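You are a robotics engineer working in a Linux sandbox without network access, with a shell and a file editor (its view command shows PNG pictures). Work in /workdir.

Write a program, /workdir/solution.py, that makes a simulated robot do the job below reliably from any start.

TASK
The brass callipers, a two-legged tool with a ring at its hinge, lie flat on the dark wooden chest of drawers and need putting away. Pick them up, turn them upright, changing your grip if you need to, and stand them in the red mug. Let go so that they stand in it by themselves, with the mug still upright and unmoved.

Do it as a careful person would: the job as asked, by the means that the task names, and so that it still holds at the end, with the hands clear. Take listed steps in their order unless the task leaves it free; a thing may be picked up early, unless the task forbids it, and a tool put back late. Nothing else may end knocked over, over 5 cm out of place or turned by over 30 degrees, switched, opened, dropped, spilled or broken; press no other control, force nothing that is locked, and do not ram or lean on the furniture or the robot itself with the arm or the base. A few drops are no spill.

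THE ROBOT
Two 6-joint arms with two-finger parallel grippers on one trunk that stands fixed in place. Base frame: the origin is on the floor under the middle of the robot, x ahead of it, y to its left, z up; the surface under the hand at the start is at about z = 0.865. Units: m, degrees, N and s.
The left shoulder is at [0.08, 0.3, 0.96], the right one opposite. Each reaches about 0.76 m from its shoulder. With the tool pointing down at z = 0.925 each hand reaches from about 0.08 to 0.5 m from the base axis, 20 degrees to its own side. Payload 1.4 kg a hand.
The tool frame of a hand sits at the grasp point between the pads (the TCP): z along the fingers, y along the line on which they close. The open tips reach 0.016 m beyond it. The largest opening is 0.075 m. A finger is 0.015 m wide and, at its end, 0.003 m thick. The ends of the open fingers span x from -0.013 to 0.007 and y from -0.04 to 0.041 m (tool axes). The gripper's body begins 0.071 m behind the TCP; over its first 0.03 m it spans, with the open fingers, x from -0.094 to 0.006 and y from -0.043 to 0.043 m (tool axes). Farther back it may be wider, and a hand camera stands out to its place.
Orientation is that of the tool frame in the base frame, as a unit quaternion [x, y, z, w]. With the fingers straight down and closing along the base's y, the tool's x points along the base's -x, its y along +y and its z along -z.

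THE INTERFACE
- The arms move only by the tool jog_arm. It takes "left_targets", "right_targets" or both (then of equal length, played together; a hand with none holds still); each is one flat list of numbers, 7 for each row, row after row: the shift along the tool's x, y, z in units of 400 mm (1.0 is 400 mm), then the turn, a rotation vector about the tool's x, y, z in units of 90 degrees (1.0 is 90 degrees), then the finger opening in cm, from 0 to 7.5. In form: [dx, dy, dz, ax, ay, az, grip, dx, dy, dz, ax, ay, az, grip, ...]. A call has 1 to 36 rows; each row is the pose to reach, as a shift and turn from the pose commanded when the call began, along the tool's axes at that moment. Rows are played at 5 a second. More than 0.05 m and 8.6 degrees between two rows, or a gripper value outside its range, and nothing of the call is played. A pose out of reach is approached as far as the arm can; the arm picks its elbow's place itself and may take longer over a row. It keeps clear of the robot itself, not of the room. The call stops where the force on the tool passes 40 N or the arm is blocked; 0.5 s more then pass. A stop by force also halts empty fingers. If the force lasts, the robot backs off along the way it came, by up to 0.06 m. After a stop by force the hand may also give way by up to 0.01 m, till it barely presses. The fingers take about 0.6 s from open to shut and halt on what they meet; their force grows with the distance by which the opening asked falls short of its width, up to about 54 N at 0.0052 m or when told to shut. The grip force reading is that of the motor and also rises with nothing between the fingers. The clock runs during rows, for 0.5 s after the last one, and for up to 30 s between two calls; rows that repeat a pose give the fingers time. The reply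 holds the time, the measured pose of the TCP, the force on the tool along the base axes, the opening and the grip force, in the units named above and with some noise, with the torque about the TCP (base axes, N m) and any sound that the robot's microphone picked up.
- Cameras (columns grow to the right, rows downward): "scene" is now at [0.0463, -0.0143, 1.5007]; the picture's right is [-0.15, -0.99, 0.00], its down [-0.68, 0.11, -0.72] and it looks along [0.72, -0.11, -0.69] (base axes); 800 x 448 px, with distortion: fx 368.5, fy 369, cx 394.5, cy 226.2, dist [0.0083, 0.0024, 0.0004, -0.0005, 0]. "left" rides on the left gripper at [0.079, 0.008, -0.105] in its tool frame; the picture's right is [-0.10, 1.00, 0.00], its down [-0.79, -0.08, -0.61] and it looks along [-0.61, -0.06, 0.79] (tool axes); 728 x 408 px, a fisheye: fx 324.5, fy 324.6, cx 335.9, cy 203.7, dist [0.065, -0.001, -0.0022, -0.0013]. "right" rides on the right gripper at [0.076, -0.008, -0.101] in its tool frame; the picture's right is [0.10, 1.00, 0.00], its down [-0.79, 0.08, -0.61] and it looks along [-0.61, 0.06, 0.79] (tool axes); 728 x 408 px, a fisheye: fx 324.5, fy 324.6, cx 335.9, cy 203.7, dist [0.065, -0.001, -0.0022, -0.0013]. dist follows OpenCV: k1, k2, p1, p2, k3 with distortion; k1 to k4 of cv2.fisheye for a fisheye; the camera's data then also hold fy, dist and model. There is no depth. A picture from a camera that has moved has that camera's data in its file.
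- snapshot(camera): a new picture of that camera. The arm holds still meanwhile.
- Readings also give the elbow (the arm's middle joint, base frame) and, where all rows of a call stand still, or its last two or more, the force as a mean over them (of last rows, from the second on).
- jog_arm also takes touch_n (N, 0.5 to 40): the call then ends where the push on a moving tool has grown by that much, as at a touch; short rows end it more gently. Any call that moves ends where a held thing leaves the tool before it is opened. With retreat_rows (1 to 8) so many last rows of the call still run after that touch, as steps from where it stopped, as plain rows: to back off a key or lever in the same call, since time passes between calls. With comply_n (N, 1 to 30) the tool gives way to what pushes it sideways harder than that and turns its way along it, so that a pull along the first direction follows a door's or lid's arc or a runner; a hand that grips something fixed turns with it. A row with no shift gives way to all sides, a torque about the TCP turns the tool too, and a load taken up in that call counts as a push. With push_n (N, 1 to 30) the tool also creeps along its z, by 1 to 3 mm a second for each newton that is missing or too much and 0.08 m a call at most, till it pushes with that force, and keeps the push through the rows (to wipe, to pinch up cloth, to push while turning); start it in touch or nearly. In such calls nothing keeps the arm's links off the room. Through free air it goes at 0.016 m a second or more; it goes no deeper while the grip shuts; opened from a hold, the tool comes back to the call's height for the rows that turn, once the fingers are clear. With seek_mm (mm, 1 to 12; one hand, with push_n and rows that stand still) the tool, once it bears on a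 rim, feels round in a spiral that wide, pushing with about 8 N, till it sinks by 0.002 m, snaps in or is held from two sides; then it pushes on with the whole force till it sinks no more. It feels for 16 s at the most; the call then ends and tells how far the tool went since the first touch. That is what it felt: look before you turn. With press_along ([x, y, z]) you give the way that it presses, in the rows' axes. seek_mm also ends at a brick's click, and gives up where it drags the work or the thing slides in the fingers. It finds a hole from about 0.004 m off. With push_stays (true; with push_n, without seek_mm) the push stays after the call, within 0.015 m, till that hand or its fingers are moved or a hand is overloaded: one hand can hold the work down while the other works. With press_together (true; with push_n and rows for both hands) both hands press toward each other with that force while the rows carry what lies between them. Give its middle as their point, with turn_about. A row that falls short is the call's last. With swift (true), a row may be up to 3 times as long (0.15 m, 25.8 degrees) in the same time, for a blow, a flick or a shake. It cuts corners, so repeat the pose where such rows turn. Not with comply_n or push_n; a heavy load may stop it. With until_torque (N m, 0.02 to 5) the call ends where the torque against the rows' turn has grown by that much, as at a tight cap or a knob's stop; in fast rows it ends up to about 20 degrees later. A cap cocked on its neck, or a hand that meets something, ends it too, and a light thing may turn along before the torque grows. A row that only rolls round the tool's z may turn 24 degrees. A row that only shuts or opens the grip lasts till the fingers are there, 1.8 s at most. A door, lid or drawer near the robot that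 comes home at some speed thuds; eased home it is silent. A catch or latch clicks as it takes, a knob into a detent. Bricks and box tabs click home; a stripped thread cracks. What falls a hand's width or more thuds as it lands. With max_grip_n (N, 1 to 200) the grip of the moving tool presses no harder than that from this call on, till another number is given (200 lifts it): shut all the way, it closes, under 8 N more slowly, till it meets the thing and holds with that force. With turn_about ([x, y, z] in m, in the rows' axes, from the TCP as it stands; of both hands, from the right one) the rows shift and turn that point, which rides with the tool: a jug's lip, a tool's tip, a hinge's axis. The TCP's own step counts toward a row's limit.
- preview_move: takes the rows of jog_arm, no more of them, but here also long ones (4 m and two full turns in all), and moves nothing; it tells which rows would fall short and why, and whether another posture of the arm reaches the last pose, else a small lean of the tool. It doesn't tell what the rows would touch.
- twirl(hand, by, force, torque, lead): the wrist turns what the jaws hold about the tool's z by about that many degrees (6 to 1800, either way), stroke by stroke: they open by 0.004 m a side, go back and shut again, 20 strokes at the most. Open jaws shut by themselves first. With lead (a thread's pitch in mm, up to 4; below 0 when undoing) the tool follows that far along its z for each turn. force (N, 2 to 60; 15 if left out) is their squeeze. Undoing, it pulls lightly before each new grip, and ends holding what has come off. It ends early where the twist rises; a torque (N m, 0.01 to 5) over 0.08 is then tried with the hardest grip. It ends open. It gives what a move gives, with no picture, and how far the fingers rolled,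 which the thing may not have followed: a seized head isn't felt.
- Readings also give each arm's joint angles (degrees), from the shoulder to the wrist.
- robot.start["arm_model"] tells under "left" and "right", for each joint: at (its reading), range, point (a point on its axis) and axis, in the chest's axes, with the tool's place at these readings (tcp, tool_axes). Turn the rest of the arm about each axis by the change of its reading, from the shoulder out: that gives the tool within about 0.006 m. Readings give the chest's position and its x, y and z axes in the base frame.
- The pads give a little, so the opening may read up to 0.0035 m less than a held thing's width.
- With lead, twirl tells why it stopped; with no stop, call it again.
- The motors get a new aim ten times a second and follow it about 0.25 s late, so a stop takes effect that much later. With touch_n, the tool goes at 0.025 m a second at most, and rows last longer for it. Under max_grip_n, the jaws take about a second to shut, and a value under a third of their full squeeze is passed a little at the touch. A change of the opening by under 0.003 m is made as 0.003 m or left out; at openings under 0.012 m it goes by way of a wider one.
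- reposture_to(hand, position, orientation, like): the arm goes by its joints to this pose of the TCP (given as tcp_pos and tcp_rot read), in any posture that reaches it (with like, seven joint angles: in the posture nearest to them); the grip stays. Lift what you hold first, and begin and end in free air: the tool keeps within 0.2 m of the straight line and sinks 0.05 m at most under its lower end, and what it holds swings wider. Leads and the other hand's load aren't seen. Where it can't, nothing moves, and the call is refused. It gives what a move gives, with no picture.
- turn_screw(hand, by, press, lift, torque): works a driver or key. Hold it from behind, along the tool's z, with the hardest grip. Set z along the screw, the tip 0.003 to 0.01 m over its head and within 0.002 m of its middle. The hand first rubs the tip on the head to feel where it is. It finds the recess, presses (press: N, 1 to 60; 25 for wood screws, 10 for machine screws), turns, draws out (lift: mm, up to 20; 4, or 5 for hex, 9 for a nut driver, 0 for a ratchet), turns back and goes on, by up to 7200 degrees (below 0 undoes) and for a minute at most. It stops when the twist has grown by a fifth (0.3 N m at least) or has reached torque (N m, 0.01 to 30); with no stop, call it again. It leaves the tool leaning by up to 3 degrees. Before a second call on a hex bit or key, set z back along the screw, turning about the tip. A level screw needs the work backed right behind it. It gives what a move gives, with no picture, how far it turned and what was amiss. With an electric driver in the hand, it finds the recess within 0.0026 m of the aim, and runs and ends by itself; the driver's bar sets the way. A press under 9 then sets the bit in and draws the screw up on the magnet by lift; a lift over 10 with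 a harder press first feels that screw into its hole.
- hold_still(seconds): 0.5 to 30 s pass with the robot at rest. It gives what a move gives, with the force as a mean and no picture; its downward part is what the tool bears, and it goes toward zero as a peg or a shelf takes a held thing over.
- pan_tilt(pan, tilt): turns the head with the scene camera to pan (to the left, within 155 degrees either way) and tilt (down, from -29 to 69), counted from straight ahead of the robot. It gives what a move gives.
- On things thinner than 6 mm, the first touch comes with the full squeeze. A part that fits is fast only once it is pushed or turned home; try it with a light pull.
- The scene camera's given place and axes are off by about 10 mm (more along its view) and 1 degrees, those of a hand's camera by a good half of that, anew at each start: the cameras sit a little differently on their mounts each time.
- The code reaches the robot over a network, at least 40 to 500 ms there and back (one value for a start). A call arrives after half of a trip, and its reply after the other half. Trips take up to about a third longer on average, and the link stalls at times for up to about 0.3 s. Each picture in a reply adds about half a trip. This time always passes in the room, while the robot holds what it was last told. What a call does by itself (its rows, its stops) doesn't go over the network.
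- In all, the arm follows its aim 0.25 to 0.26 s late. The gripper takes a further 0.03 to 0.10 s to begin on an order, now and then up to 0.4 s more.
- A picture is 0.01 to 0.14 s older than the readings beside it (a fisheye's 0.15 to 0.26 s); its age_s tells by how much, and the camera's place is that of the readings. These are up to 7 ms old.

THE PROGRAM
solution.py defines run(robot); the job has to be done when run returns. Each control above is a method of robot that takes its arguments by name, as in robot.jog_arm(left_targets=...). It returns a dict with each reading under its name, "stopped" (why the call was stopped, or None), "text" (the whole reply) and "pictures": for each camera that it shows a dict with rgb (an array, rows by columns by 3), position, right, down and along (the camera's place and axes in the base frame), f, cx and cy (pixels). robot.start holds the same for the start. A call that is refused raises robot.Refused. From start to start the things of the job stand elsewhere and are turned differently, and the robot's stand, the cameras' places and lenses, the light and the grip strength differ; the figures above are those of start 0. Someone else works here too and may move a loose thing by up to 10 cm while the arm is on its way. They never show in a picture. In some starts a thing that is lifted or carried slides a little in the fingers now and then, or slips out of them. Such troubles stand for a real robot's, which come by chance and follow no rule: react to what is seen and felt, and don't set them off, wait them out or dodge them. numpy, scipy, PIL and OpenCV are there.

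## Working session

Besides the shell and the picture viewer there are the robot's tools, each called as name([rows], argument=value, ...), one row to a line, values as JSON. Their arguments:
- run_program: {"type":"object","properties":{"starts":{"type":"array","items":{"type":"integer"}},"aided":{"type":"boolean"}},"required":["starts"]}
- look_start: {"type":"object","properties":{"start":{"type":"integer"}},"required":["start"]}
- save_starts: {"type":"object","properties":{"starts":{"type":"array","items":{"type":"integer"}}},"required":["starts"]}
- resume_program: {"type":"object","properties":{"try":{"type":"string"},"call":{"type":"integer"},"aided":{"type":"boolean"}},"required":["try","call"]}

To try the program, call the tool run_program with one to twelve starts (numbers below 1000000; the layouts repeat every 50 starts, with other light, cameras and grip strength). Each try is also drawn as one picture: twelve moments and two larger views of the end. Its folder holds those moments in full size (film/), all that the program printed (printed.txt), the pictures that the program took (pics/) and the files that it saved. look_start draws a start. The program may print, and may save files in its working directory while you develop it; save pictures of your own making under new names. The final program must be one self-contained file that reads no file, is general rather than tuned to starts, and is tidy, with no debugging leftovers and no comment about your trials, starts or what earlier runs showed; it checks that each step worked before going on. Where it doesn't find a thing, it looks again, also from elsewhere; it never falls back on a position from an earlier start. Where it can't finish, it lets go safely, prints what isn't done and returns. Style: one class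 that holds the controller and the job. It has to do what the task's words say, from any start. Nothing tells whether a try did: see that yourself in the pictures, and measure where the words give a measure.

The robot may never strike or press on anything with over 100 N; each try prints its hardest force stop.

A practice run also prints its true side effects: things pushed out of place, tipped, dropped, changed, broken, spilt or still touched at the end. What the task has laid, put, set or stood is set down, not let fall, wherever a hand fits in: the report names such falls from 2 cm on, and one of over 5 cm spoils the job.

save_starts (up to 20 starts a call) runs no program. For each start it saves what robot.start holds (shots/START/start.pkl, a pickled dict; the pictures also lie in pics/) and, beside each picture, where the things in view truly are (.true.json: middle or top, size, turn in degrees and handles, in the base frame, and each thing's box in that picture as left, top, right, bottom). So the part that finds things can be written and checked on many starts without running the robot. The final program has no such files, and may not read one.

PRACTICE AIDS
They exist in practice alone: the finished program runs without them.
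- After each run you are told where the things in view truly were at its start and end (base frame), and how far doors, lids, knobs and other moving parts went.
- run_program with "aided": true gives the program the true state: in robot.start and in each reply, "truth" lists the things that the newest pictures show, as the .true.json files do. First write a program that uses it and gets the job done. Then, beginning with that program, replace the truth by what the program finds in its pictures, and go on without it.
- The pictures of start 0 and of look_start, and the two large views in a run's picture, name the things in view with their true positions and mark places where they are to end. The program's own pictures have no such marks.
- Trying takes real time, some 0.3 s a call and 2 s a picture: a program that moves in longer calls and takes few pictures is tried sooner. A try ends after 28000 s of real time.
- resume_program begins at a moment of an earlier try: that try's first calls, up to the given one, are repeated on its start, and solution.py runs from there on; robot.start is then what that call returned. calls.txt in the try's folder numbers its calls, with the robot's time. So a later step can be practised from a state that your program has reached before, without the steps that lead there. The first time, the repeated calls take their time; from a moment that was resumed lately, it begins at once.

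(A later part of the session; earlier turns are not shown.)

```bash
cd /workdir; sed -n 420,900p dev/src/b_job.py; cat dev/src/c_dev.py
```

```text
        least_lean = np.degrees(np.arctan2(load[1][2, 0], -load[1][0, 0]))
        outward = heading(self.mug - SHOULDER[hand])
        ways = outward - SIDE[hand] * np.array(ASIDES)
        for spare, least_room, lean, way in product(spares, (0.025, 0.015, 0.006), (11, 7), ways):
            axes = turn('z', way) @ turn('y', max(lean, least_lean) - 90)
            rot = axes @ load[1].T
            pos = self.entry(axes) - rot @ (load[0] + load[1] @ TIPS)
            ends = pos + np.outer([-MUG_DEPTH, HOVER, HOVER], UP)
            ends[2] += spare * turn('z', outward)[:, 0]
            if (joint_margin(hand, ends, rot).min() > 2
                    and self.room(ends[0], rot, hand_balls(0.05)[4:]) > least_room):
                return pos, rot
        return None

    def carriers(self):
        """For each hand that can reach the mug, the most tilt with which it may take the hinge."""
        most = {}
        for spare in (0.02, 0.008):
            for hand, tilt in product(SIDE, (16, 12, 8)):
                rot = orient(0, tilt)
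                load = PINCH + 0.005 * rot[2], rot.T
                if hand not in most and self.standing_pose(hand, load, [spare]):
                    most[hand] = tilt
            if most:
                return most
        raise Setback('the mug is out of reach')

    def entry(self, axes):
        """Where the tips are to enter the mouth so that the legs end just short of the rim."""
        ahead = unit(np.cross(axes[:, 1], UP))
        slope = axes[:, 0] @ ahead / axes[2, 0]
        off_centre = np.clip(0.021 - MUG_DEPTH * slope, -0.013, 0.005)
        return self.mug + MUG_HEIGHT * UP + off_centre * ahead

    def slide_goals(self, carriers, hinge, yaw):
        """Free places and headings for the callipers, each with its cost.

        First those where a carrier can take the hinge, then those that lead toward them.
        All leave room for a finger on either side of it.
        """
        steps = np.arange(-0.24, 0.241, 0.015)
        dx, dy, spin = (a.ravel() for a in np.meshgrid(steps, steps, np.arange(-100, 101, 10)))
        goals, yaws = hinge + np.c_[dx, dy, 0 * dx], yaw + spin
        balls = np.vstack([CALLIPERS_BALLS, [(0, side * 0.025, 0, 0.005) for side in (1, -1)]])
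        points = carry(balls[:, :3], goals, turn('z', yaws))
        free = (self.on_map(self.clutter, points) - balls[:, 3]).min(-1)
        inside = points[..., 0].min(-1) - self.edge
        balance = np.minimum(goals[:, 0], (goals + turn('z', yaws) @ BALANCE)[:, 0]) - self.edge
        good = (free > 0.006) & (inside > -0.025) & (balance > 0.045)
        goals, yaws = goals[good], yaws[good]
        costs = (short_of(0.02, free[good]) / 0.015 + short_of(0.01, inside[good]) / 0.03
                 + np.linalg.norm(goals - hinge, axis=1) / 0.2 + abs(yaws - yaw) / 90)
        taking, nearing = np.full((2, len(goals)), np.inf)
        for hand, most in carriers.items():
            out = (goals - SHOULDER[hand]) * [1, 1, 0]
            reach, askew = np.linalg.norm(out, axis=1), abs(wrap(yaws - heading(out)))
            near = reach < 0.55
            tilts = np.full(len(goals), np.inf)
            tilts[near] = np.maximum(*(self.hinge_tilt(hand, places[near], yaws[near], most)
                                       for places in (goals, goals + 0.018 * unit(out))))
            taking = np.minimum(taking, short_of(tilts, BEST_TILT) / 5 + (askew / 70) ** 2)
            nearing = np.minimum(nearing, short_of(reach, 0.46) / 0.02 + askew / 15)
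        for total in (costs + taking, costs + nearing):
            order = np.argsort(total)[:min(500, np.isfinite(total).sum())]
            yield goals[order], yaws[order], total[order]

    def plan_slide(self, carriers, hinge, yaw, like=None):
        """A grip and a way over the top toward where a carrier can take the hinge."""
        grips = [grip for grip in self.sliding_grips(hinge, yaw)
                 if like is None or (grip.hand, grip.facing) == (like.hand, like.facing)]
        for goals, yaws, costs in self.slide_goals(carriers, hinge, yaw):
            plans = []
            for grip, pull in product(grips, FIRST_PULLS) if len(goals) else []:
                hinges, headings = self.slide_ways(hinge, yaw, goals, yaws, grip, pull)
                total = costs + self.slide_costs(hinges, headings, grip)
                total += self.misgivings(grip) + abs(pull[1]) / 0.04
                best = total.argmin()
                plans.append((total[best], grip, hinges[best], headings[best]))
            plan = min(plans, key=lambda plan: plan[0], default=(np.inf,))
            if np.isfinite(plan[0]):
                self.log('plan', plan[0], (plan[1].hand, plan[1].spot.place, plan[1].facing, plan[1].tilt), plan[2][[0, 3, -1], :2], plan[3][[0, -1]], 'edge', self.edge)  # DEV
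                return plan[1:]
        raise Setback('no way to bring the callipers within reach')

    def sliding_grips(self, hinge, yaw):
        """The grips with which the callipers can be slid from where they lie."""
        for hand, facing, spot in product(SIDE, (0, 180), (*LEG_SPOTS, HINGE)):
            grips = [Grip(hand, spot, facing, tilt) for tilt in range(6, spot.steepest + 1, 4)]
            yield from [grip for grip in grips if self.grip_fits(hinge, yaw, grip, 0.006)][:3:2]

    def misgivings(self, grip):
        """A cost for each time that a grip like this one has failed."""
        return sum(0.7 + 0.7 * (grip.spot is other.spot) for other in self.failed_grips
                   if (other.hand, other.facing) == (grip.hand, grip.facing))

    @staticmethod
    def slide_ways(hinge, yaw, goals, yaws, grip, pull):
        """Poses of the callipers on ways that begin with a straight pull, back or aside."""
        back = turn('z', yaw + grip.facing) @ pull
        part = np.r_[np.zeros(3), np.linspace(0, 1, 13)]
        pulled = np.r_[0, 1 / 3, 2 / 3, np.ones(13)][:, None]
        hinges = hinge + pulled * back + part[:, None] * (goals - hinge - back)[:, None]
        return hinges, yaw + part * (yaws - yaw)[:, None]

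    def slide_costs(self, hinges, yaws, grip):
        """What speaks against each way of sliding; infinite for one that cannot be gone."""
        pos, rot = grip_pose(hinges, yaws, grip)
        balls = hand_balls(grip.spot.opening)
        axes = turn('z', yaws)
        fingertips = carry(balls[:2, :3], pos, rot)
        points = np.concatenate([carry(CALLIPERS_BALLS[:, :3], hinges, axes), fingertips], -2)
        free = self.on_map(self.clutter, points) - np.r_[CALLIPERS_BALLS[:, 3], balls[:2, 3]]
        hand_room, own_room = self.room(pos, rot, balls), self.room(hinges, axes, CALLIPERS_BALLS)
        room = np.minimum(hand_room, own_room)
        crowding = short_of(np.minimum(free[:, :1], 0.016), free).max((1, 2))
        nearness = short_of(np.minimum(room[:, :1], 0.03), room).max(1)
        overhang = short_of(self.edge + 0.015, fingertips[..., 0]).max((1, 2))
        balance = (hinges + axes @ BALANCE)[..., 0] - self.edge
        margin = joint_margin(grip.hand, pos, rot).min(1)
        possible = ((margin > 3) & (crowding < 0.018) & (overhang < 0.03)
                    & (hand_room.min(1) > 0.005)
                    & (own_room.min(1) > np.minimum(own_room[:, 0] - 0.003, 0.005))
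                    & (balance.min(1) >= np.minimum(balance[:, 0], 0.04)))
        cost = (crowding / 0.008 + nearness / 0.012 + overhang / 0.015 + grip.tilt / 30
                + short_of(0.025, room[:, 0]) / 0.01 + 0.3 * (grip.hand == 'left')
                + short_of(7, margin) / 5 + self.on_map(self.pale, points).mean((1, 2)))
        return np.where(possible, cost, np.inf)

    # --------------------------------------------------------------------------------- handling

    def station(self, grip, middle, way):
        """A pose from which the hand's camera shows all that lies round a place, best facing so."""
        outward = heading(middle - SHOULDER[grip.hand])
        balls = hand_balls(grip.spot.opening)
        stations = []
        for part, height, tilt in product((0, 0.3, 0.6, 1), (0.16, 0.19, 0.22), range(4, 47, 6)):
            facing = way + part * wrap(outward - way)
            rot = orient(facing, tilt)
            back = 0.125 + height * np.tan(np.radians(tilt + 4))
            pos = middle - back * turn('z', facing)[:, 0] + height * UP - rot @ HAND_EYE
            if joint_margin(grip.hand, pos, rot) > 5:
                flaws = 0.01 * part + 0.05 * height + 0.0002 * abs(tilt - BEST_TILT)
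                stations.append((min(self.berth, self.room(pos, rot, balls)) - flaws, (pos, rot)))
        if not stations:
            raise Setback('no place from which the hand can look at the callipers')
        return max(stations, key=lambda station: station[0])[1]

    def approach(self, grip, hinge, yaw):
        """Bring the open hand to where its camera shows all of the callipers, and look.

        Gives their place and axes, and how far that is from where the head saw them.
        """
        hand, middle = grip.hand, hinge + turn('z', yaw) @ BALANCE
        self.opening[hand] = grip.spot.opening
        station = self.station(grip, middle, yaw + grip.facing)
        expected = hinge
        for _ in range(2):
            self.travel(hand, station)
            self.settle(hand, 0.006, 1)
            if self.mug_has_moved(*self.look('scene')):
                raise Setback('the mug has been moved')
            place, axes = self.inspect(hand, hinge, yaw)
            offset = (place + axes @ BALANCE - middle) * [1, 1, 0]
            self.log('agree', offset, wrap(heading(axes[:, 0]) - yaw))  # DEV
            if abs(wrap(heading(axes[:, 0]) - yaw)) > 10:
                break
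            if np.linalg.norm((place - expected)[:2]) < 0.016:
                self.shift_scene(offset)
                return place, axes, offset
            self.park(hand)
            again = self.find_lying(*self.look('scene'))
            if again is None or np.linalg.norm(again[0] - hinge) > 0.005:
                break
            expected = place
        raise Setback('the callipers have been moved')

    def touch_down(self, hand, first, highest=np.inf):
        """Go down by first, then in short steps till the tool rests lightly on something.

        Above the height highest, only a clear push counts as resting.
        """
        self.shift(hand, -first * UP, step=0.008)
        for _ in range(15):
            height = self.pose(hand)[0][2]
            self.shift(hand, -0.004 * UP, rest=1)
            lag = self.lag(hand)[2]
            if height - self.pose(hand)[0][2] < 0.0012 and (height < highest or lag > HELD_UP):
                self.shift(hand, max(0.004, lag - 0.005) * UP)
                return
        raise Setback('nothing was met on the way down')

    def come_down(self, grip, place, axes):
        """Set the open fingers on the top astride the spot; gives the callipers' pose there."""
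        hand, shown = grip.hand, 0.05 if grip.spot is HINGE else LEG_LENGTH
        local_pos, local_rot = grip_pose(np.zeros(3), 0, grip, 0.017)
        for _ in range(3):
            level = turn('z', heading(axes[:, 0]))
            askew = rotation(np.clip(rotation_vector(axes @ level.T), -3, 3)) @ level
            if joint_margin(hand, place + askew @ local_pos, askew @ local_rot) > 2:
                level = askew
            above = place + axes @ grip.spot.place + level @ (local_pos - grip.spot.place)
            self.travel(hand, (above, level @ local_rot))
            self.settle(hand)
            place, axes = self.follow(hand, place, axes, shown)
            above = place + axes @ grip.spot.place + level @ (local_pos - grip.spot.place)
            self.shift(hand, (above - self.pose(hand)[0]) * [1, 1, 0])
            self.touch_down(hand, 0.022)
            if grip.spot is not HINGE:
                return place, axes
            pos, rot = self.pose(hand)
            place[2] = (pos + rot @ PINCH)[2] + 0.005
            place, axes = self.follow(hand, place, axes, shown)
            miss = (place - 0.005 * axes[:, 2] - pos) @ rot - PINCH
            self.log('miss', miss)  # DEV
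            if abs(miss[0]) < 0.004 and abs(miss[1]) < 0.006:
                return place, axes
            self.rise(hand, 0.02)
        raise Setback('the fingers did not come to the hinge')

    def close_on(self, grip, force):
        self.set_opening(grip.hand, 0, max_grip_n=force)
        if not grip.spot.widths[0] < self.gap(grip.hand) < grip.spot.widths[1]:
            raise Setback('the fingers did not close on the callipers')

    def let_go(self, hand, opening):
        """Open on the top without pressing on it, and rise clear of the callipers."""
        self.shift(hand, 0.7 * self.lag(hand))
        self.set_opening(hand, opening)
        self.rise(hand, 0.03)

    def slide(self, carriers, hinge, yaw):
        """Draw the callipers over the top to where their hinge can be taken from above."""
        grip, hinges, yaws = self.plan_slide(carriers, hinge, yaw)
        self.failed_grips.append(grip)
        place, axes, offset = self.approach(grip, hinge, yaw)
        hinges = hinges + offset
        if np.linalg.norm(offset) > 0.007:
            grip, hinges, yaws = self.plan_slide(carriers, hinge + offset, yaw, grip)
            self.opening[grip.hand] = grip.spot.opening
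        self.come_down(grip, place, axes)
        try:
            self.close_on(grip, 30)
            pos, rot = grip_pose(hinges, yaws, grip)
            start, tool = self.aim[grip.hand]
            fade = np.linspace(1, 0, len(pos))[:, None]
            pos += (start - pos[0]) * np.c_[fade, fade, np.ones_like(fade)]
            self.move(grip.hand, list(zip(pos, rot @ rot[0].T @ tool))[1:], step=0.015, swing=5)
            self.steer(grip.hand, np.r_[pos[-1, :2], self.pose(grip.hand)[0][2]])
            self.check_hold(grip.hand)
        finally:
            self.let_go(grip.hand, grip.spot.opening - 0.006)
        self.failed_grips.clear()

    def take(self, hand, hinge, yaw, tilt):
        """Take the callipers by the hinge and lift them off the top."""
        grip = Grip(hand, HINGE, 0, tilt)
        place, axes, _ = self.approach(grip, hinge, yaw)
        most = self.carriers().get(hand, 0)
        tilt = self.hinge_tilt(hand, place, heading(axes[:, 0]), most, 0.005)
        if not np.isfinite(tilt):
            raise Setback('the hinge is out of reach')
        place, axes = self.come_down(grip._replace(tilt=tilt), place, axes)
        pos, rot = self.pose(hand)
        self.hold = Hold(hand, (pos, rot), ((place - pos) @ rot * [1, 0, 1], rot.T @ axes))
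        self.close_on(grip, 200)
        self.rise(hand, 0.05)

    def lay_back(self):
        """End a carry that went wrong: what is still held goes back to where it was taken."""
        hand, (pos, rot), load = self.hold
        if self.gap(hand) > EMPTY and self.pose(hand)[0][2] > pos[2] + 0.01:
            self.park(OTHER[hand])
            self.draw_out(hand, load)
            self.travel(hand, (pos + 0.03 * UP, rot), load, exact=False)
            if np.linalg.norm(self.pose(hand)[0] - pos) > 0.055:
                raise Setback('the callipers could not be brought back')
            self.touch_down(hand, 0.02, pos[2] + 0.004)
        self.let_go(hand, HINGE.opening)
        self.hold = None

    def draw_out(self, hand, load):
        """Lift the held callipers clear of the mug if they are in it or close above it."""
        pos, rot = self.pose(hand)
        tips = pos + rot @ (load[0] + load[1] @ TIPS) - self.mug - MUG_HEIGHT * UP
        if np.linalg.norm(tips[:2]) < 0.06 and tips[2] < HOVER - 0.015:
            self.shift(hand, (HOVER - tips[2]) * UP, step=0.01, exact=False)

    def check_hold(self, hand):
        if self.gap(hand) < EMPTY:
            raise Setback('the callipers slipped out of the fingers')

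    def check_load(self, hand, load):
        """The same load, unless the hand's own camera shows that it has slipped."""
        self.check_hold(hand)
        view, maps = self.look(hand)
        pos, rot = self.pose(hand)
        hinge, axes = pos + rot @ load[0], rot @ load[1]
        place, found, share = find_gripped(view, maps['brass'], hinge, axes)
        self.log('gripped', (place - hinge) @ rot, rotation_vector(rot.T @ found @ load[1].T), share)  # DEV
        self.keep('fit', (hand, view['pos'], view['rot'], place, found, None))  # DEV
        slipped = (np.linalg.norm(place - hinge) > 0.007
                   or np.linalg.norm(rotation_vector(found @ axes.T)) > 8)
        return ((place - pos) @ rot, rot.T @ found) if slipped and share > 0.22 else load

    def watch_posts(self, hand):
        """Two lists of poses from which the free hand sees the mug from different sides."""
        rim = self.mug + MUG_HEIGHT * UP
        balls = hand_balls(0.075)
        pos, rot = self.aim[OTHER[hand]]
        forearm = np.linspace(pos + rot @ WRIST, self.readings[OTHER[hand] + '_elbow'], 8)
        other = np.vstack([carry_balls(balls, pos, rot), np.c_[forearm, np.full(8, 0.05)]])
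        other = np.vstack([other - [0, 0, down, 0] for down in (0, 0.07, 0.14)])
        behind = heading(rot[:, 2])
        posts = {}
        for aside, tilt, distance in product(range(40, 121, 5), (33, 22, 42),
                                             (0.33, 0.37, 0.29, 0.42)):
            way = behind - SIDE[hand] * aside
            rot = orient(way, tilt)
            pos = rim - distance * orient(way, tilt + 27)[:, 2] - rot @ HAND_EYE
            centres = carry(balls[:, :3], pos, rot)[:, None]
            apart = np.linalg.norm(centres - other[:, :3], axis=-1) - other[:, 3] - balls[:, 3:]
            if (abs(way) < 85 and joint_margin(hand, pos, rot) > 8 and apart.min() > 0.055
                    and self.room(pos, rot, balls) > 0.04):
                posts.setdefault((aside, tilt), (pos, rot))
        if not posts:
            raise Setback('no place from which the free hand can watch')
        first = min(posts)[0]
        self.log('posts', [sorted(posts, key=lambda key: abs(key[0] - aside))[:3] for aside in (first + 45, first)])  # DEV
        return [[posts[key] for key in sorted(posts, key=lambda key: abs(key[0] - aside))[:4]]
                for aside in (first + 45, first)]

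    def watch(self, hand, posts, tips, axes):
        """Sight the tips from the first of these posts that serves, and keep that one first."""
        for _ in posts:
            self.travel(hand, posts[0], exact=False)
            sighting = self.sight_tips(hand, tips, axes)
            if sighting:
                return sighting
            posts.append(posts.pop(0))
        return None

    def sight_tips(self, camera, tips, axes):
        """Where a camera shows the tips against the mug, with rows that weigh that; or None."""
        sight = self.look_at_mug(camera)
        if sight is None:
            return None
        view, maps = sight
        place, found, share = find_held(view, maps['brass'], tips, axes)
        self.log('held', camera, place - tips, rotation_vector(found @ axes.T), share)  # DEV
        self.keep('fit', (camera, view['pos'], view['rot'], place - found @ TIPS, found, self.mug))  # DEV
        if share < 0.4:
            return None
        ray = unit(place - view['pos'])
        across = unit(np.cross(ray, found[:, 0]))
        if camera == 'scene':
            return place, np.array([across / 0.004])
        blur = np.interp(share, (0.4, 0.65), (3, 1))
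        return place, np.array([across / 0.001, np.cross(ray, across) / 0.006]) / blur

    def turn_upright(self, hand, load):
        """Raise the hinge till the legs hang down, still over the free place where they lay."""
        pos, rot = self.aim[hand]
        axes = turn('z', heading(rot @ load[1][:, 0])) @ turn('y', BEST_TILT - 90)
        pose = np.r_[pos[:2], TOP + 0.19], axes @ load[1].T
        if joint_margin(hand, *pose) > 4 and self.room(pose[0], axes, CALLIPERS_BALLS) > 0.03:
            self.travel(hand, pose, load)

    def hover(self, hand, load):
        """Hold the callipers upright over the mug; gives the other hand's places to watch from."""
        pose = self.standing_pose(hand, load)
        if pose is None:
            raise Setback('the mug is out of reach')
        self.park(OTHER[hand])
        self.travel(hand, (pose[0] + HOVER * UP, pose[1]), load)
        self.opening[OTHER[hand]] = 0.075
        return self.watch_posts(OTHER[hand])

    def line_up(self, hand, load):
        """Bring the tips close over the mug's mouth; gives the tool's place with them in it."""
        sides, mug = self.hover(hand, load), self.mug
        error = np.zeros(3)
        for _ in range(8):
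            felt = self.check_load(hand, load)
            pos, rot = self.pose(hand)
            axes = rot @ load[1]
            tips = pos + rot @ load[0] + axes @ TIPS
            sightings = [self.sight_tips('scene', tips + error, axes)]
            if felt is not load or np.linalg.norm(self.mug - mug) > 0.015:
                self.draw_out(hand, load)
                load, sides, mug = felt, self.hover(hand, felt), self.mug
                continue
            sightings += [self.watch(OTHER[hand], posts, tips + error, axes) for posts in sides]
            sides.reverse()
            sightings = [sighting for sighting in sightings if sighting]
            if len(sightings) < 2:
                break
            error = blend([(tips, np.diag([70, 70, 170])), *sightings]) - tips
            miss = tips + error - self.entry(axes)
            self.log('aim', miss @ turn('z', heading(axes[:, 1]) - 90), 'error', error, 'lean', axes[:, 0])  # DEV
            self.keep('aim', (tips + error - self.mug, axes))  # DEV
            if np.linalg.norm(miss[:2]) < 0.005 and miss[2] < 0.04:
                return pos - miss, load
            self.steer(hand, pos - miss + np.clip(miss[2] - 0.002, 0.026, 0.033) * UP, 0.0012)
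        raise Setback('the tips could not be brought over the mug')

    def lower(self, hand, mouth, depth, stride):
        """Lower the tips to a depth under the mouth; tells whether they got there freely."""
        for _ in range(10):
            height = self.pose(hand)[0][2]
            left = height - mouth[2] + depth
            if left < 0.004:
                return True
            self.steer(hand, np.r_[mouth[:2], height - min(stride, left)], 0.002)
            self.check_hold(hand)
            if self.lag(hand)[2] > HELD_UP:
                break
        return False

    def release(self, hand):
        """Open, draw the hand back from the standing callipers and see that they stay."""
        self.set_opening(hand, 0.05, max_grip_n=200)
        self.hold = None
        back = unit(self.aim[hand][1][:, 2] * [1, 1, 0])
        self.shift(hand, 0.015 * UP - 0.08 * back, step=0.015, rest=4)
        sight = self.look_at_mug(OTHER[hand])
        self.seen_standing = sight is not None and self.stands_in_mug(*sight)

    def stand(self):
        """Turn the callipers upright, lower them to the mug's floor and leave them there.

        A tip that lands on the rim holds the tool up or turns the callipers in the fingers.
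        """
        hand = self.hold.hand
        load = self.check_load(hand, self.hold.load)
        self.turn_upright(hand, load)
        for _ in range(3):
            mouth, load = self.line_up(hand, self.check_load(hand, load))
            if (self.lower(hand, mouth, 0.02, 0.012) and self.check_load(hand, load) is load
                    and self.lower(hand, mouth, MUG_DEPTH - 0.016, 0.026)):
                self.touch_down(hand, 0.004, mouth[2] - MUG_DEPTH + 0.01)
                self.log('floor', self.pose(hand)[0][2] - mouth[2] + MUG_DEPTH)  # DEV
                self.release(hand)
                return
            self.log('TROUBLE not in')  # DEV
            self.draw_out(hand, load)
        raise Setback('the callipers did not go into the mug')

    def attempt(self):
        """Look, then do the next thing that is needed; tells whether the job is done."""
        if self.hold:
            self.lay_back()
        lying = self.survey()
        if lying is None:
            return True
        hinge, yaw = lying
        carriers = self.carriers()
        tilt, hand = min((float(self.hinge_tilt(hand, hinge, yaw, most)), hand)
                         for hand, most in carriers.items())
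        if np.isfinite(tilt):
            self.take(hand, hinge, yaw, tilt)
            self.stand()
        else:
            self.slide(carriers, hinge, yaw)
        return False

    def wind_up(self):
        """Put down what is still held and take both hands away."""
        with suppress(Setback, self.robot.Refused):
            if self.hold:
                self.lay_back()
        with suppress(Setback, self.robot.Refused):
            if self.hold:
                self.let_go(self.hold.hand, HINGE.opening)
            for hand in SIDE:
                self.park(hand)

    def run(self):
        for _ in range(ATTEMPTS):
            try:
                if self.attempt():
                    print('The callipers stand in the mug.')


# ======== development harness
import pickle, traceback, time
_LOG = open('log.txt', 'w'); _KEEP = []
def _fmt(x):
    if isinstance(x, np.ndarray):
        return str(np.round(x * 1000, 1).tolist()) + 'mm' if abs(x).max() < 0.1 else str(np.round(x, 4 if abs(x).max() < 1.6 else 1).tolist())
    if isinstance(x, (float, np.floating)): return '%.3f' % x
    if isinstance(x, (list, tuple)): return '(' + ', '.join(_fmt(y) for y in x) + ')'
    return str(x)
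def _log(*a): _LOG.write(' '.join(_fmt(x) for x in a) + '\n'); _LOG.flush()
CallipersJob.log = staticmethod(_log)
CallipersJob.keep = staticmethod(lambda tag, data: _KEEP.append((tag, data)))
class _Proxy:
    def __init__(s, robot): s.r = robot; s.start = robot.start; s.n = 0; s.last = robot.start; s.Refused = robot.Refused; s.job = None
    def __getattr__(s, name):
        def call(**kw):
            r = getattr(s.r, name)(**kw); s.n += 1
            if name == 'snapshot':
                _KEEP.append(('snap', dict(n=s.n, camera=kw['camera'], picture=r['pictures'][kw['camera']], truth=r.get('truth'), state={k: v for k, v in s.last.items() if k not in ('pictures', 'text', 'truth')})))
                t = {x['name']: x for x in r.get('truth') or []}; c = t.get('brass map callipers'); m = t.get('red mug')
                _log('#%d snap' % s.n, kw['camera'], c and '%s y%d t%d' % (c['centre'], c['yaw'], c['tilt']), m and str(m['top'][:2]))
            else:
                s.last = r
                if name != 'jog_arm': _log('#%d' % s.n, name, kw)
            return r
        return call
_move = CallipersJob.move
def _logged_move(self, hand, path, *a, **kw):
    try: _move(self, hand, path, *a, **kw)
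    finally:
        r = self.readings; p, R = self.pose(hand); g, G = path[-1]
        extra = [l for l in r['text'].split('\n') if not l.startswith(('time', 'left_', 'right_', 'chest', 'head', 'truth')) and 'joints allow' not in l]
        _log('#%d' % self.robot.n, 't%.0f' % r['time'], hand[0], 'at %d %d %.1f' % tuple(p * 1000), 'lag %.0f %.0f %.0f' % tuple((p - g) * 1000), 'r%.1f' % np.linalg.norm(rotation_vector(R @ G.T)), 'g%.1f' % (1000 * self.gap(hand)), str(extra)[:200] if extra else '')
CallipersJob.move = _logged_move
def run(robot):
    t0 = time.process_time()
    try: CallipersJob(_Proxy(robot)).run()
    except Exception: _log(traceback.format_exc()); print(traceback.format_exc()[-600:])
    finally:
        _log('cpu', time.process_time() - t0); pickle.dump(_KEEP, open('keep.pkl', 'wb'))
```

```bash
cd /workdir; sed -n 896,915p dev/src/b_job.py; cat dev/mugs.py; cat dev/v9.py; cat dev/brief.sh dev/ed.py dev/sim2.sh; ls runs; ls runs/020* | head -40
```

```text
    def run(self):
        for _ in range(ATTEMPTS):
            try:
                if self.attempt():
                    print('The callipers stand in the mug.')
                    return
            except (Setback, self.robot.Refused) as setback:
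                print('Setback:', setback)
                self.log('SETBACK', setback)  # DEV
        self.wind_up()
        print('Not done: the callipers were not seen standing in the mug.')


def run(robot):
    CallipersJob(robot).run()
import sys,glob,pickle,re; sys.path.insert(0,'/workdir/dev')
from v9 import *
S={s['n']:s for s in snaps('020_start122')}
ims=[]
for n in (113,121):
    v=view_of(S[n]['picture']); ims.append(draw(v,[MUG_WALL,MUG_RIM],np.array([0.386,0.362,TOP]) if n==121 else np.array([0.4657,0.2111,TOP]),np.eye(3),[0.43,0.28,0.9],110,500))
cv2.imwrite('/workdir/dev/z.png',np.hstack(ims)[...,::-1])
# scene mug statistics
rows=[]
for d in sorted(glob.glob('/workdir/runs/01[5-9]*')+glob.glob('/workdir/runs/02*')):
    L=open(d+'/log.txt').read().split('\n'); first=None
    for i,l in enumerate(L):
        if l.startswith('mug') and 'snap scene' in L[i-1]:
            x=[float(t) for t in re.findall(r'-?\d+\.?\d*',l)]
            kind='survey' if L[i+1].startswith('edge') else 'other'
            rows.append((d[-12:],kind,x[0],x[-2],x[-1],x[1],x[2]))
for kind in ('survey','other'):
    a=np.array([r[2:5] for r in rows if r[1]==kind and '122' not in r[0]]); print(kind,len(a)); print(np.percentile(a,[0,2,10,50],axis=0).round(2))
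print([r for r in rows if r[2]<0.7 and '122' not in r[0]])
# aim errors
E=[]
for d in sorted(glob.glob('/workdir/runs/01[5-9]*')+glob.glob('/workdir/runs/02*')):
    K=pickle.load(open(d+'/keep.pkl','rb')); T={}
    errs=[l for l in open(d+'/log.txt') if l.startswith('aim')]; k=0; out=[]
    for tag,x in K:
        if tag=='snap': T.update({t['name']:t for t in x['truth'] or []})
        if tag=='aim':
            c,m=T['brass map callipers'],T['red mug']; ax=turn('z',c['yaw']+90)@turn('y',c['tilt']-90)[:,0]
            tips=np.array(c['centre'])-0.095*ax-np.r_[m['top'][:2],TOP]
            e=(x[0]-tips)*1000; ez=float(errs[k].split('error')[1].split(']')[0].split(',')[-1]); k+=1
            out.append('z%+.0f(h%.0f,e%.0f)'%(e[2],tips[2]*1000-95,ez-e[2]))
    print(d[-12:],*out)
import sys,glob,pickle; sys.path.insert(0,'/workdir/dev')
from v2 import *
def snaps(run): return [x for t,x in pickle.load(open(sorted(glob.glob(f'/workdir/runs/{run}*'))[-1]+'/keep.pkl','rb')) if t=='snap']
if __name__=='__main__':
    a=snaps('011_start8')[0]; S=[s for s in snaps('011_start4') if s['camera']=='right']
    ims=[cv2.resize(a['picture']['rgb'],(728,408))]
    v=view_of(a['picture']); ims.append(cv2.resize((np.dstack([colour_maps(v)['white']]*3)*255).astype(np.uint8),(728,408)))
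    v=view_of(S[0]['picture']); m=colour_maps(v); ims+= [S[0]['picture']['rgb'],(np.dstack([m['finger']]*3)*255).astype(np.uint8)]
    cv2.imwrite('/workdir/dev/z.png',np.vstack([np.hstack(ims[:2]),np.hstack(ims[2:])])[...,::-1])
    import a_head
    fo=a_head.fit_outline
    def spy(*a):
        r=fo(*a); print('share',r[2]); return r
    a_head.fit_outline=spy
    for s in S[:2]:
        v=view_of(s['picture']); m=colour_maps(v); st=s['state']
        print(a_head.finger_offset(v,m['finger'],np.array(st['right_tcp_pos']),Rotation.from_quat(st['right_tcp_rot']).as_matrix(),st['right_finger_gap']),wood_colour(v))
#!/bin/bash
for d in /workdir/runs/$1*; do echo "== ${d##*/}"; awk '/^SETBACK|^TROUBLE|Error/{print substr($0,1,100)} /^plan/{printf "plan%s%s ",$2,$3} /^miss/{printf "m%s%s ",$2,$3} /^aim/{printf "a%s%s%s ",$2,$3,$4} /^floor/{printf "fl%s ",$2} /^standing/{if($2>0.25)printf "st%s ",$2} END{print ""}' $d/log.txt; done
class Ed:
    def __init__(s,f): s.f='/workdir/dev/src/'+f; s.s=open(s.f).read()
    def sub(s,a,b):
        assert s.s.count(a)==1,(s.s.count(a),a); s.s=s.s.replace(a,b)
    def block(s,start,end,new):
        i=s.s.index(start); j=s.s.index(end,i) if end else len(s.s); s.s=s.s[:i]+new+s.s[j:]
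    def save(s): open(s.f,'w').write(s.s)
#!/bin/bash
cd /workdir; python3 dev/sim.py $1 "range($2,$3,2)" > /tmp/a.txt 2>&1 & python3 dev/sim.py $1 "range($2+1,$3,2)" > /tmp/b.txt 2>&1; wait; cat /tmp/a.txt /tmp/b.txt > /tmp/sim_$1.txt
003_start0
004_start4
005_start4
006_start4
007_start3
007_start4
007_start5
008_start4
009_start0
010_start0
011_start0
011_start2
011_start4
011_start8
012_start2
012_start4
012_start8
013_start28
013_start3
013_start4
014_start11
014_start3
014_start4
014_start7
015_start0
015_start1
015_start2
015_start4
015_start5
015_start7
016_start10
016_start12
016_start13
016_start14
016_start15
016_start6
016_start8
016_start9
017_start16
017_start17
017_start18
017_start19
017_start20
017_start21
017_start22
017_start28
018_start11
018_start23
018_start24
018_start25
018_start26
018_start27
018_start29
018_start3
019_start50
019_start52
019_start54
019_start57
019_start62
019_start66
019_start68
019_start71
020_start101
020_start103
020_start105
020_start108
020_start109
020_start110
020_start113
020_start115
020_start117
020_start122
020_start125
020_start127
runs/020_start101:
calls.txt
film
film.png
keep.pkl
log.txt
pics
printed.txt
solution.py

runs/020_start103:
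calls.txt
film
film.png
keep.pkl
log.txt
pics
printed.txt
solution.py

runs/020_start105:
calls.txt
film
film.png
keep.pkl
log.txt
pics
printed.txt
solution.py

runs/020_start108:
calls.txt
film
film.png
keep.pkl
log.txt
pics
printed.txt
solution.py
```

```bash
cd /workdir; cat dev/sim.py; cat dev/build.sh dev/show.sh
```

```text
# kinematic dry run of the job's logic on made-up layouts (perfect arm and perception)
import os; os.environ['OMP_NUM_THREADS']=os.environ['OPENBLAS_NUM_THREADS']='1'
import sys,time,pickle,types,io,contextlib
exec(open('/workdir/dev/src/a_head.py').read()+open('/workdir/dev/src/b_job.py').read())
def elbow(hand,pos,rot):
    wrist=pos+rot@WRIST-SHOULDER[hand]; T=turn('z',heading(wrist)); z=(T.T@rot)[:,2]; pitch=np.arctan2(z[0],z[2])
    out=np.hypot(*wrist[:2])-0.02-0.074*np.sin(pitch); rise=wrist[2]-0.074*np.cos(pitch); u,l=0.264,0.2523
    c=np.clip((out**2+rise**2-u*u-l*l)/(2*u*l),-1,1); sh=np.arctan2(out,rise)-np.arctan2(l*np.sin(np.arccos(c)),u+l*c)
    return SHOULDER[hand]+T@[0.02+u*np.sin(sh),0,u*np.cos(sh)]
class Fake:
    class Refused(Exception): pass
    def __init__(s,w):
        s.w=w; s.p={h:(np.array([0.306,0.3*k,0.885]),orient(0,0)) for h,k in SIDE.items()}; s.gap={h:0.075 for h in SIDE}; s.held=None; s.start=s.read(''); s.worst=1
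    def read(s,text):
        r={'stopped':None,'text':text,'head pan, tilt':(0,55)}
        for h in SIDE:
            p,R=s.p[h]; p=p.copy(); p[2]+=max(0,TOP-(p+R@PINCH)[2])
            if s.held and s.held[0]==h:
                t=p+R@(s.held[1]+s.held[2]@TIPS)
                if (R@s.held[2])[2,0]>0.8 and np.linalg.norm(t[:2]-s.w['mug'][:2])<0.03: p[2]+=max(0,TOP+0.007-t[2])
            r[h+'_tcp_pos']=p; r[h+'_tcp_rot']=Rotation.from_matrix(R).as_quat(); r[h+'_finger_gap']=s.gap[h]; r[h+'_elbow']=elbow(h,p,R)
        return r
    def jog_arm(s,max_grip_n=None,**kw):
        (k,rows),=kw.items(); h=k.split('_')[0]; p0,R0=s.p[h]; text=''
        for row in np.reshape(rows,(-1,7)):
            p,R=p0+R0@row[:3]*0.4,R0@rotation(row[3:6]*90)
            if joint_margin(h,p,R)<-1: text='out of reach'
            s.p[h]=p,R
        r=s.read(text); p=r[h+'_tcp_pos']; w=s.w
        if row[6]==0 and not s.held:
            s.held=(h,(w['hinge']-p)@R,R.T@w['axes']); s.gap[h]=0.021 if np.linalg.norm((p+R@PINCH-w['hinge'])[:2])<0.012 else 0.008
        if s.held and s.held[0]==h:
            w['hinge'],w['axes']=p+R@s.held[1],R@s.held[2]
            if row[6]>0: s.held=None
        if row[6]>0: s.gap[h]=row[6]/100
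        return s.read(text)
    def pan_tilt(s,**k): return s.read('')
class Dry(CallipersJob):
    notes=[]
    def log(s,*a):
        if a[0]=='posts': s.posts='%s/%s'%(a[1][1][0],a[1][0][0])
        if a[0]=='plan': s.notes.append('%s %s f%d t%d ->%s yaw %.0f (%.1f)'%(a[2][0][0],(a[2][1][:2]*1000).round().astype(int).tolist(),a[2][2],a[2][3],(a[3][-1]).round(2).tolist(),a[4][1],a[1]))
    def keep(s,*a): pass
    def look(s,c): return None,{'white':None}
    def note_mug(s,*a):
        w=s.robot.w; s.mug=w['mug']; ways=turn('z',w['handle']+np.array([-10,0,10]))[:,:2,0]
        s.columns=np.array([[*s.mug[:2],MUG_RADIUS,TOP+MUG_HEIGHT]]+[[*(s.mug[:2]+way*o),0.013,TOP+0.087] for way in ways for o in (0.05,0.065)]); return True
    def look_at_mug(s,c): s.note_mug(); return s.look(c)
    def stands_in_mug(s,*a): return s.robot.w['axes'][2,0]>0.8
    def find_lying(s,*a):
        w=s.robot.w; return None if s.stands_in_mug() else (np.r_[w['hinge'][:2],LYING_HEIGHT],heading(w['axes'][:,0]))
    def map_top(s,*a):
        w=s.robot.w; g=plane_grid(MAP_XS,MAP_YS,TOP); s.map_origin=g[0,0]; u,v=g[...,0]-w['cx'],g[...,1]-w['cy']
        t=((abs(u+0.08)<0.014)&(v<-0.105)&(v>-0.22))|(np.hypot(u+0.08,v+0.25)<0.05)|(np.hypot(u+0.09,v+0.4)<0.05)|(np.hypot(g[...,0]-s.mug[0],g[...,1]-s.mug[1])<0.04)|((u>0.055)&(v>-0.01))|(u>0.26)|(v>0.31)
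        own=carry(CALLIPERS_BALLS[:,:3],w['hinge'],w['axes']); t&=(np.linalg.norm(g[...,None,:]-own,axis=-1)-CALLIPERS_BALLS[:,3]).min(-1)>0.018
        s.clutter=ndimage.distance_transform_edt(~t)*0.003; s.pale=0*s.clutter
    def inspect(s,*a): w=s.robot.w; return w['hinge'].copy(),w['axes']
    follow=inspect
    def check_load(s,hand,load): return load
    def sight_tips(s,camera,tips,axes): return tips,np.eye(3)/0.001
    def hover(s,hand,load):
        r=CallipersJob.hover(s,hand,load)
        s.notes.append('%s lean %.0f grip %.0f posts %s'%(hand,np.degrees(np.arcsin((s.pose(hand)[1]@load[1])[2,2])),np.degrees(np.arcsin(load[1][2,0])),s.posts if r else 'NOWATCH')); return r
    def turn_upright(s,hand,load):
        r=s.robot; w=r.w
        if w.get('slips'):
            w['slips']-=1; g=w['g']; h0=w['hinge'].copy(); y0=heading(w['axes'][:,0])
            for _ in range(200):
                yaw=y0+g.normal(0,18); hinge=np.r_[h0[:2],LYING_HEIGHT]+turn('z',y0+g.normal(0,18))[:,0]*g.uniform(0.03,0.14)
                pts=carry(CALLIPERS_BALLS[:,:3],hinge,turn('z',yaw)); hd=w['mug']+turn('z',w['handle'])[:,0]*0.065
                if (np.linalg.norm((pts-w['mug'])[:,:2],axis=1)-CALLIPERS_BALLS[:,3]).min()>0.04 and np.linalg.norm((pts-hd)[:,:2],axis=1).min()>0.015: break
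            w['hinge'],w['axes']=hinge,turn('z',yaw); r.held=None; r.gap[hand]=0; s.readings=r.read('')
            s.notes.append('SLIP(%.2f,%.2f,%.0f)'%(*hinge[:2],yaw)); raise Setback('slip')
        CallipersJob.turn_upright(s,hand,load)
def world(seed,mode):
    g=np.random.default_rng(seed); cx,cy=g.choice([0.523,0.573,0.623]),g.choice([-0.02,-0.07,-0.12])
    while True:
        mug=np.array([cx+g.uniform(-0.175,-0.01),cy+g.uniform(0.076,0.246),TOP]); hinge=np.array([cx+0.0345,cy,LYING_HEIGHT]); yaw=0.; handle=g.uniform(0,360)
        d=turn('z',g.uniform(0,360))[:,0]*g.uniform(0.04,0.1)
        if mode=='cal': hinge+=d; yaw=g.uniform(-20,20)
        if mode=='mug': mug+=d
        if mode=='drop': hinge[:2]=cx+g.uniform(-0.19,0.03),cy+g.uniform(-0.08,0.2); yaw=g.uniform(-180,180)
        pts=carry(CALLIPERS_BALLS[:,:3],hinge,turn('z',yaw)); hd=mug+turn('z',handle)[:,0]*0.065
        if (np.linalg.norm((pts-mug)[:,:2],axis=1)-CALLIPERS_BALLS[:,3]).min()>0.05 and np.linalg.norm((pts-hd)[:,:2],axis=1).min()>0.025 and mug[0]>cx-0.18 and mug[1]<cy+0.26 and pts[:,0].min()>cx-0.23 and not ((abs(pts[:,0]-cx+0.08)<0.025)&(pts[:,1]<cy-0.095)).any(): break
    return dict(cx=cx,cy=cy,mug=mug,hinge=hinge,axes=turn('z',yaw),handle=handle,g=g,slips=2*(mode=='slip'))
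if __name__=='__main__':
  mode=sys.argv[1]
  for seed in eval(sys.argv[2]):
    w=world(seed,mode); d='%d c(%.2f,%.2f) mug(%.2f,%.2f,%.0f) cal(%.2f,%.2f,%.0f)'%(seed,w['cx'],w['cy'],*w['mug'][:2],w['handle'],*w['hinge'][:2],heading(w['axes'][:,0]))
    front_edge=lambda v:w['cx']-0.22; shelf_corner=lambda *a:np.array([w['cx']-0.09,w['cy']+0.305])
    j=Dry(Fake(w)); j.notes=['']; o=io.StringIO(); t0=time.time()
    with contextlib.redirect_stdout(o): j.run()
    out=o.getvalue().strip().split('\n'); ok=out[-1].startswith('The callipers stand')
    print('ok  ' if ok and len(out)==1 else 'OK* ' if ok else 'FAIL',d,' | '.join(j.notes),sorted(set(x[9:] for x in out[:-1])) or '','%.0fs'%(time.time()-t0),flush=True)
#!/bin/bash
cd /workdir
if [ "$1" = final ]; then cat dev/src/a_head.py dev/src/b_job.py | grep -v '# DEV$' > solution.py
else cat dev/src/a_head.py dev/src/b_job.py dev/src/c_dev.py > solution.py; fi
python3 -m py_compile solution.py && wc -l solution.py
#!/bin/bash
# usage: show.sh NNN  [grep pattern]
for d in /workdir/runs/$1*; do echo "== $d"; grep -E "${2:-SETBACK|^plan|^agree|^miss|^tips|^aim|^floor|^standing|^lying|^edge|^cpu|Error}" $d/log.txt | cut -c1-${3:-170}; done
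```

```bash
cd /workdir; python3 dev/mugs.py 2>&1 | tail -62
```

```text
survey 188
[[0.66 0.53 0.65]
 [0.71 0.55 0.69]
 [0.77 0.57 0.77]
 [0.88 0.61 0.99]]
other 292
[[0.4  0.06 0.  ]
 [0.42 0.12 0.08]
 [0.62 0.32 0.34]
 [0.87 0.6  1.  ]]
[('s/015_start0', 'other', 0.47, 0.1, 0.0, 0.3246, 0.3564), ('s/015_start1', 'other', 0.42, 0.096, 0.29, 0.2881, 0.1161), ('s/015_start2', 'other', 0.42, 0.164, 0.2, 0.2818, 0.1653), ('s/015_start4', 'other', 0.62, 0.453, 0.225, 0.4867, 0.2089), ('s/015_start4', 'other', 0.59, 0.202, 0.338, 0.3995, 0.35), ('s/015_start5', 'other', 0.64, 0.589, 0.134, 0.3664, 0.3627), ('s/015_start7', 'other', 0.63, 0.25, 0.0, 0.3547, 0.3812), ('/016_start10', 'other', 0.63, 0.152, 0.097, 0.3513, 0.3663), ('/016_start13', 'other', 0.63, 0.186, 0.138, 0.3724, 0.3072), ('s/016_start6', 'other', 0.41, 0.204, 0.098, 0.4862, 0.0543), ('s/016_start9', 'other', 0.62, 0.135, 0.2, 0.3703, 0.3174), ('/017_start16', 'other', 0.4, 0.121, 0.486, 0.4652, 0.0462), ('/017_start16', 'other', 0.69, 0.37, 0.657, 0.4627, 0.0478), ('/017_start18', 'other', 0.4, 0.108, 0.359, 0.281, 0.1157), ('/017_start20', 'other', 0.56, 0.316, 0.546, 0.4896, 0.1393), ('/017_start20', 'survey', 0.66, 0.634, 0.913, 0.4884, 0.1387), ('/017_start21', 'survey', 0.66, 0.592, 0.886, 0.4026, 0.055), ('/017_start22', 'other', 0.62, 0.642, 0.285, 0.3982, 0.3586), ('/018_start11', 'other', 0.64, 0.163, 0.152, 0.3886, 0.3329), ('/018_start24', 'other', 0.41, 0.27, 0.096, 0.294, 0.1541), ('/018_start25', 'other', 0.58, 0.305, 0.0, 0.3919, 0.3578), ('/018_start26', 'other', 0.41, 0.273, 0.469, 0.5015, 0.1766), ('/018_start27', 'other', 0.46, 0.101, 0.133, 0.3237, 0.3208), ('/018_start29', 'other', 0.62, 0.35, 0.519, 0.5394, 0.164), ('/019_start50', 'other', 0.61, 0.227, 0.167, 0.3366, 0.3869), ('/019_start52',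 'other', 0.43, 0.142, 0.276, 0.2875, 0.1671), ('/019_start57', 'other', 0.6, 0.146, 0.192, 0.3394, 0.3594), ('/019_start66', 'other', 0.43, 0.062, 0.152, 0.2738, 0.1532), ('020_start101', 'other', 0.46, 0.137, 0.222, 0.2854, 0.1665), ('020_start101', 'other', 0.46, 0.22, 0.176, 0.3012, 0.1257), ('020_start103', 'other', 0.62, 0.381, 0.129, 0.5638, 0.0871), ('020_start105', 'other', 0.66, 0.294, 0.081, 0.3644, 0.3613), ('020_start108', 'other', 0.53, 0.148, 0.156, 0.3286, 0.3679), ('020_start109', 'other', 0.61, 0.622, 0.379, 0.3998, 0.3488), ('020_start109', 'other', 0.44, 0.098, 0.341, 0.3188, 0.1484), ('020_start110', 'other', 0.66, 0.385, 0.0, 0.49, 0.1482), ('020_start110', 'other', 0.57, 0.169, 0.086, 0.3635, 0.3512), ('020_start113', 'other', 0.66, 0.296, 0.081, 0.3585, 0.3147), ('020_start115', 'other', 0.5, 0.221, 0.558, 0.462, 0.1703), ('020_start125', 'other', 0.57, 0.795, 0.221, 0.4072, 0.3576), ('020_start127', 'other', 0.56, 0.24, 0.008, 0.3465, 0.3516)]
s/015_start0 z+4(h44,e-4) z+2(h26,e-2)
s/015_start1 z+11(h37,e-11) z+11(h0,e-11)
s/015_start2 z-6(h55,e6) z-6(h31,e6)
s/015_start4 z+5(h43,e-5) z+5(h1,e-5)
s/015_start5 z+10(h38,e-11) z+11(h-2,e-11) z+10(h5,e-10)
s/015_start7 z-8(h56,e8) z-8(h29,e8)
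/016_start10 z-1(h53,e7) z-2(h31,e7) z-3(h32,e7)
/016_start12 z+4(h29,e-15) z+5(h26,e-16)
/016_start13 z+0(h44,e0) z+1(h20,e-1)
/016_start14 z+4(h33,e-10)
/016_start15 z-5(h53,e7) z-3(h38,e7)
s/016_start6 z+8(h24,e-22) z+9(h13,e-23)
s/016_start8 z+9(h25,e-19) z+7(h9,e-19)
s/016_start9 z-2(h52,e6) z-2(h32,e7)
/017_start16 z+13(h22,e-23) z+8(h31,e-16) z+5(h13,e-16) z+9(h27,e-15) z+10(h11,e-16) z+9(h23,e-16) z+7(h23,e-17)
/017_start17 z+4(h43,e-7) z+4(h27,e-7)
/017_start18 z+2(h39,e-5) z+2(h27,e-5)
/017_start19 z+4(h31,e-13) z+4(h26,e-13)
/017_start20 z-2(h49,e5) z-2(h34,e8)
/017_start21 z-5(h43,e1) z-1(h32,e1)
/017_start22 z+13(h7,e-25) z+9(h10,e-25)
/017_start28 z+4(h40,e-6) z+2(h19,e-8) z+6(h20,e-11)
/018_start11 z+0(h52,e3) z-0(h32,e3)
/018_start23 z+3(h49,e3) z+4(h23,e3)
/018_start24 z+4(h40,e-7) z+4(h29,e-7)
/018_start25 z+4(h37,e-11) z+7(h10,e-11) z+6(h23,e-10)
/018_start26 z+3(h34,e-8) z+5(h21,e-9) z+4(h13,e-9)
/018_start27 z+2(h42,e-4) z+1(h26,e-5)
/018_start29 z+1(h44,e-2) z+2(h23,e-1)
s/018_start3 z+0(h44,e-2) z+1(h35,e-1) z-6(h35,e2) z+1(h37,e1)
/019_start50 z+1(h38,e-2) z+1(h33,e-3)
/019_start52 z-4(h53,e6) z-3(h27,e6)
/019_start54 z-1(h41,e-6) z+1(h18,e-5) z+0(h26,e-4)
/019_start57 z-1(h56,e10) z-3(h28,e11)
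/019_start62 z+3(h30,e-15) z+6(h27,e-14) z+6(h25,e-15)
/019_start66 z+9(h25,e-20) z+8(h8,e-21)
/019_start68 z+2(h39,e-6) z+3(h29,e-6)
/019_start71 z-1(h42,e-1) z-1(h34,e-1)
020_start101 z+5(h34,e-12) z+0(h25,e-10) z+2(h19,e-11) z+0(h33,e-10)
020_start103 z-5(h43,e1) z-3(h41,e1)
020_start105 z+6(h37,e-13) z+6(h6,e-14) z+5(h23,e-13)
020_start108 z+5(h31,e-15) z+6(h29,e-15)
020_start109 z-4(h56,e8) z-6(h53,e12) z-4(h45,e12) z-4(h36,e11)
020_start110 z-2(h53,e7) z-2(h33,e8)
020_start113 z+1(h43,e-2) z+2(h19,e-3) z+0(h35,e-2)
020_start115 z-9(h52,e7) z-2(h42,e7) z-1(h28,e6)
020_start117 z+4(h36,e-10) z+3(h17,e-10)
020_start122 z+15(h21,e-27)
020_start125 z+4(h33,e-10) z+6(h14,e-12)
020_start127 z+3(h44,e-4) z+1(h14,e-4) z+1(h20,e-4)
```

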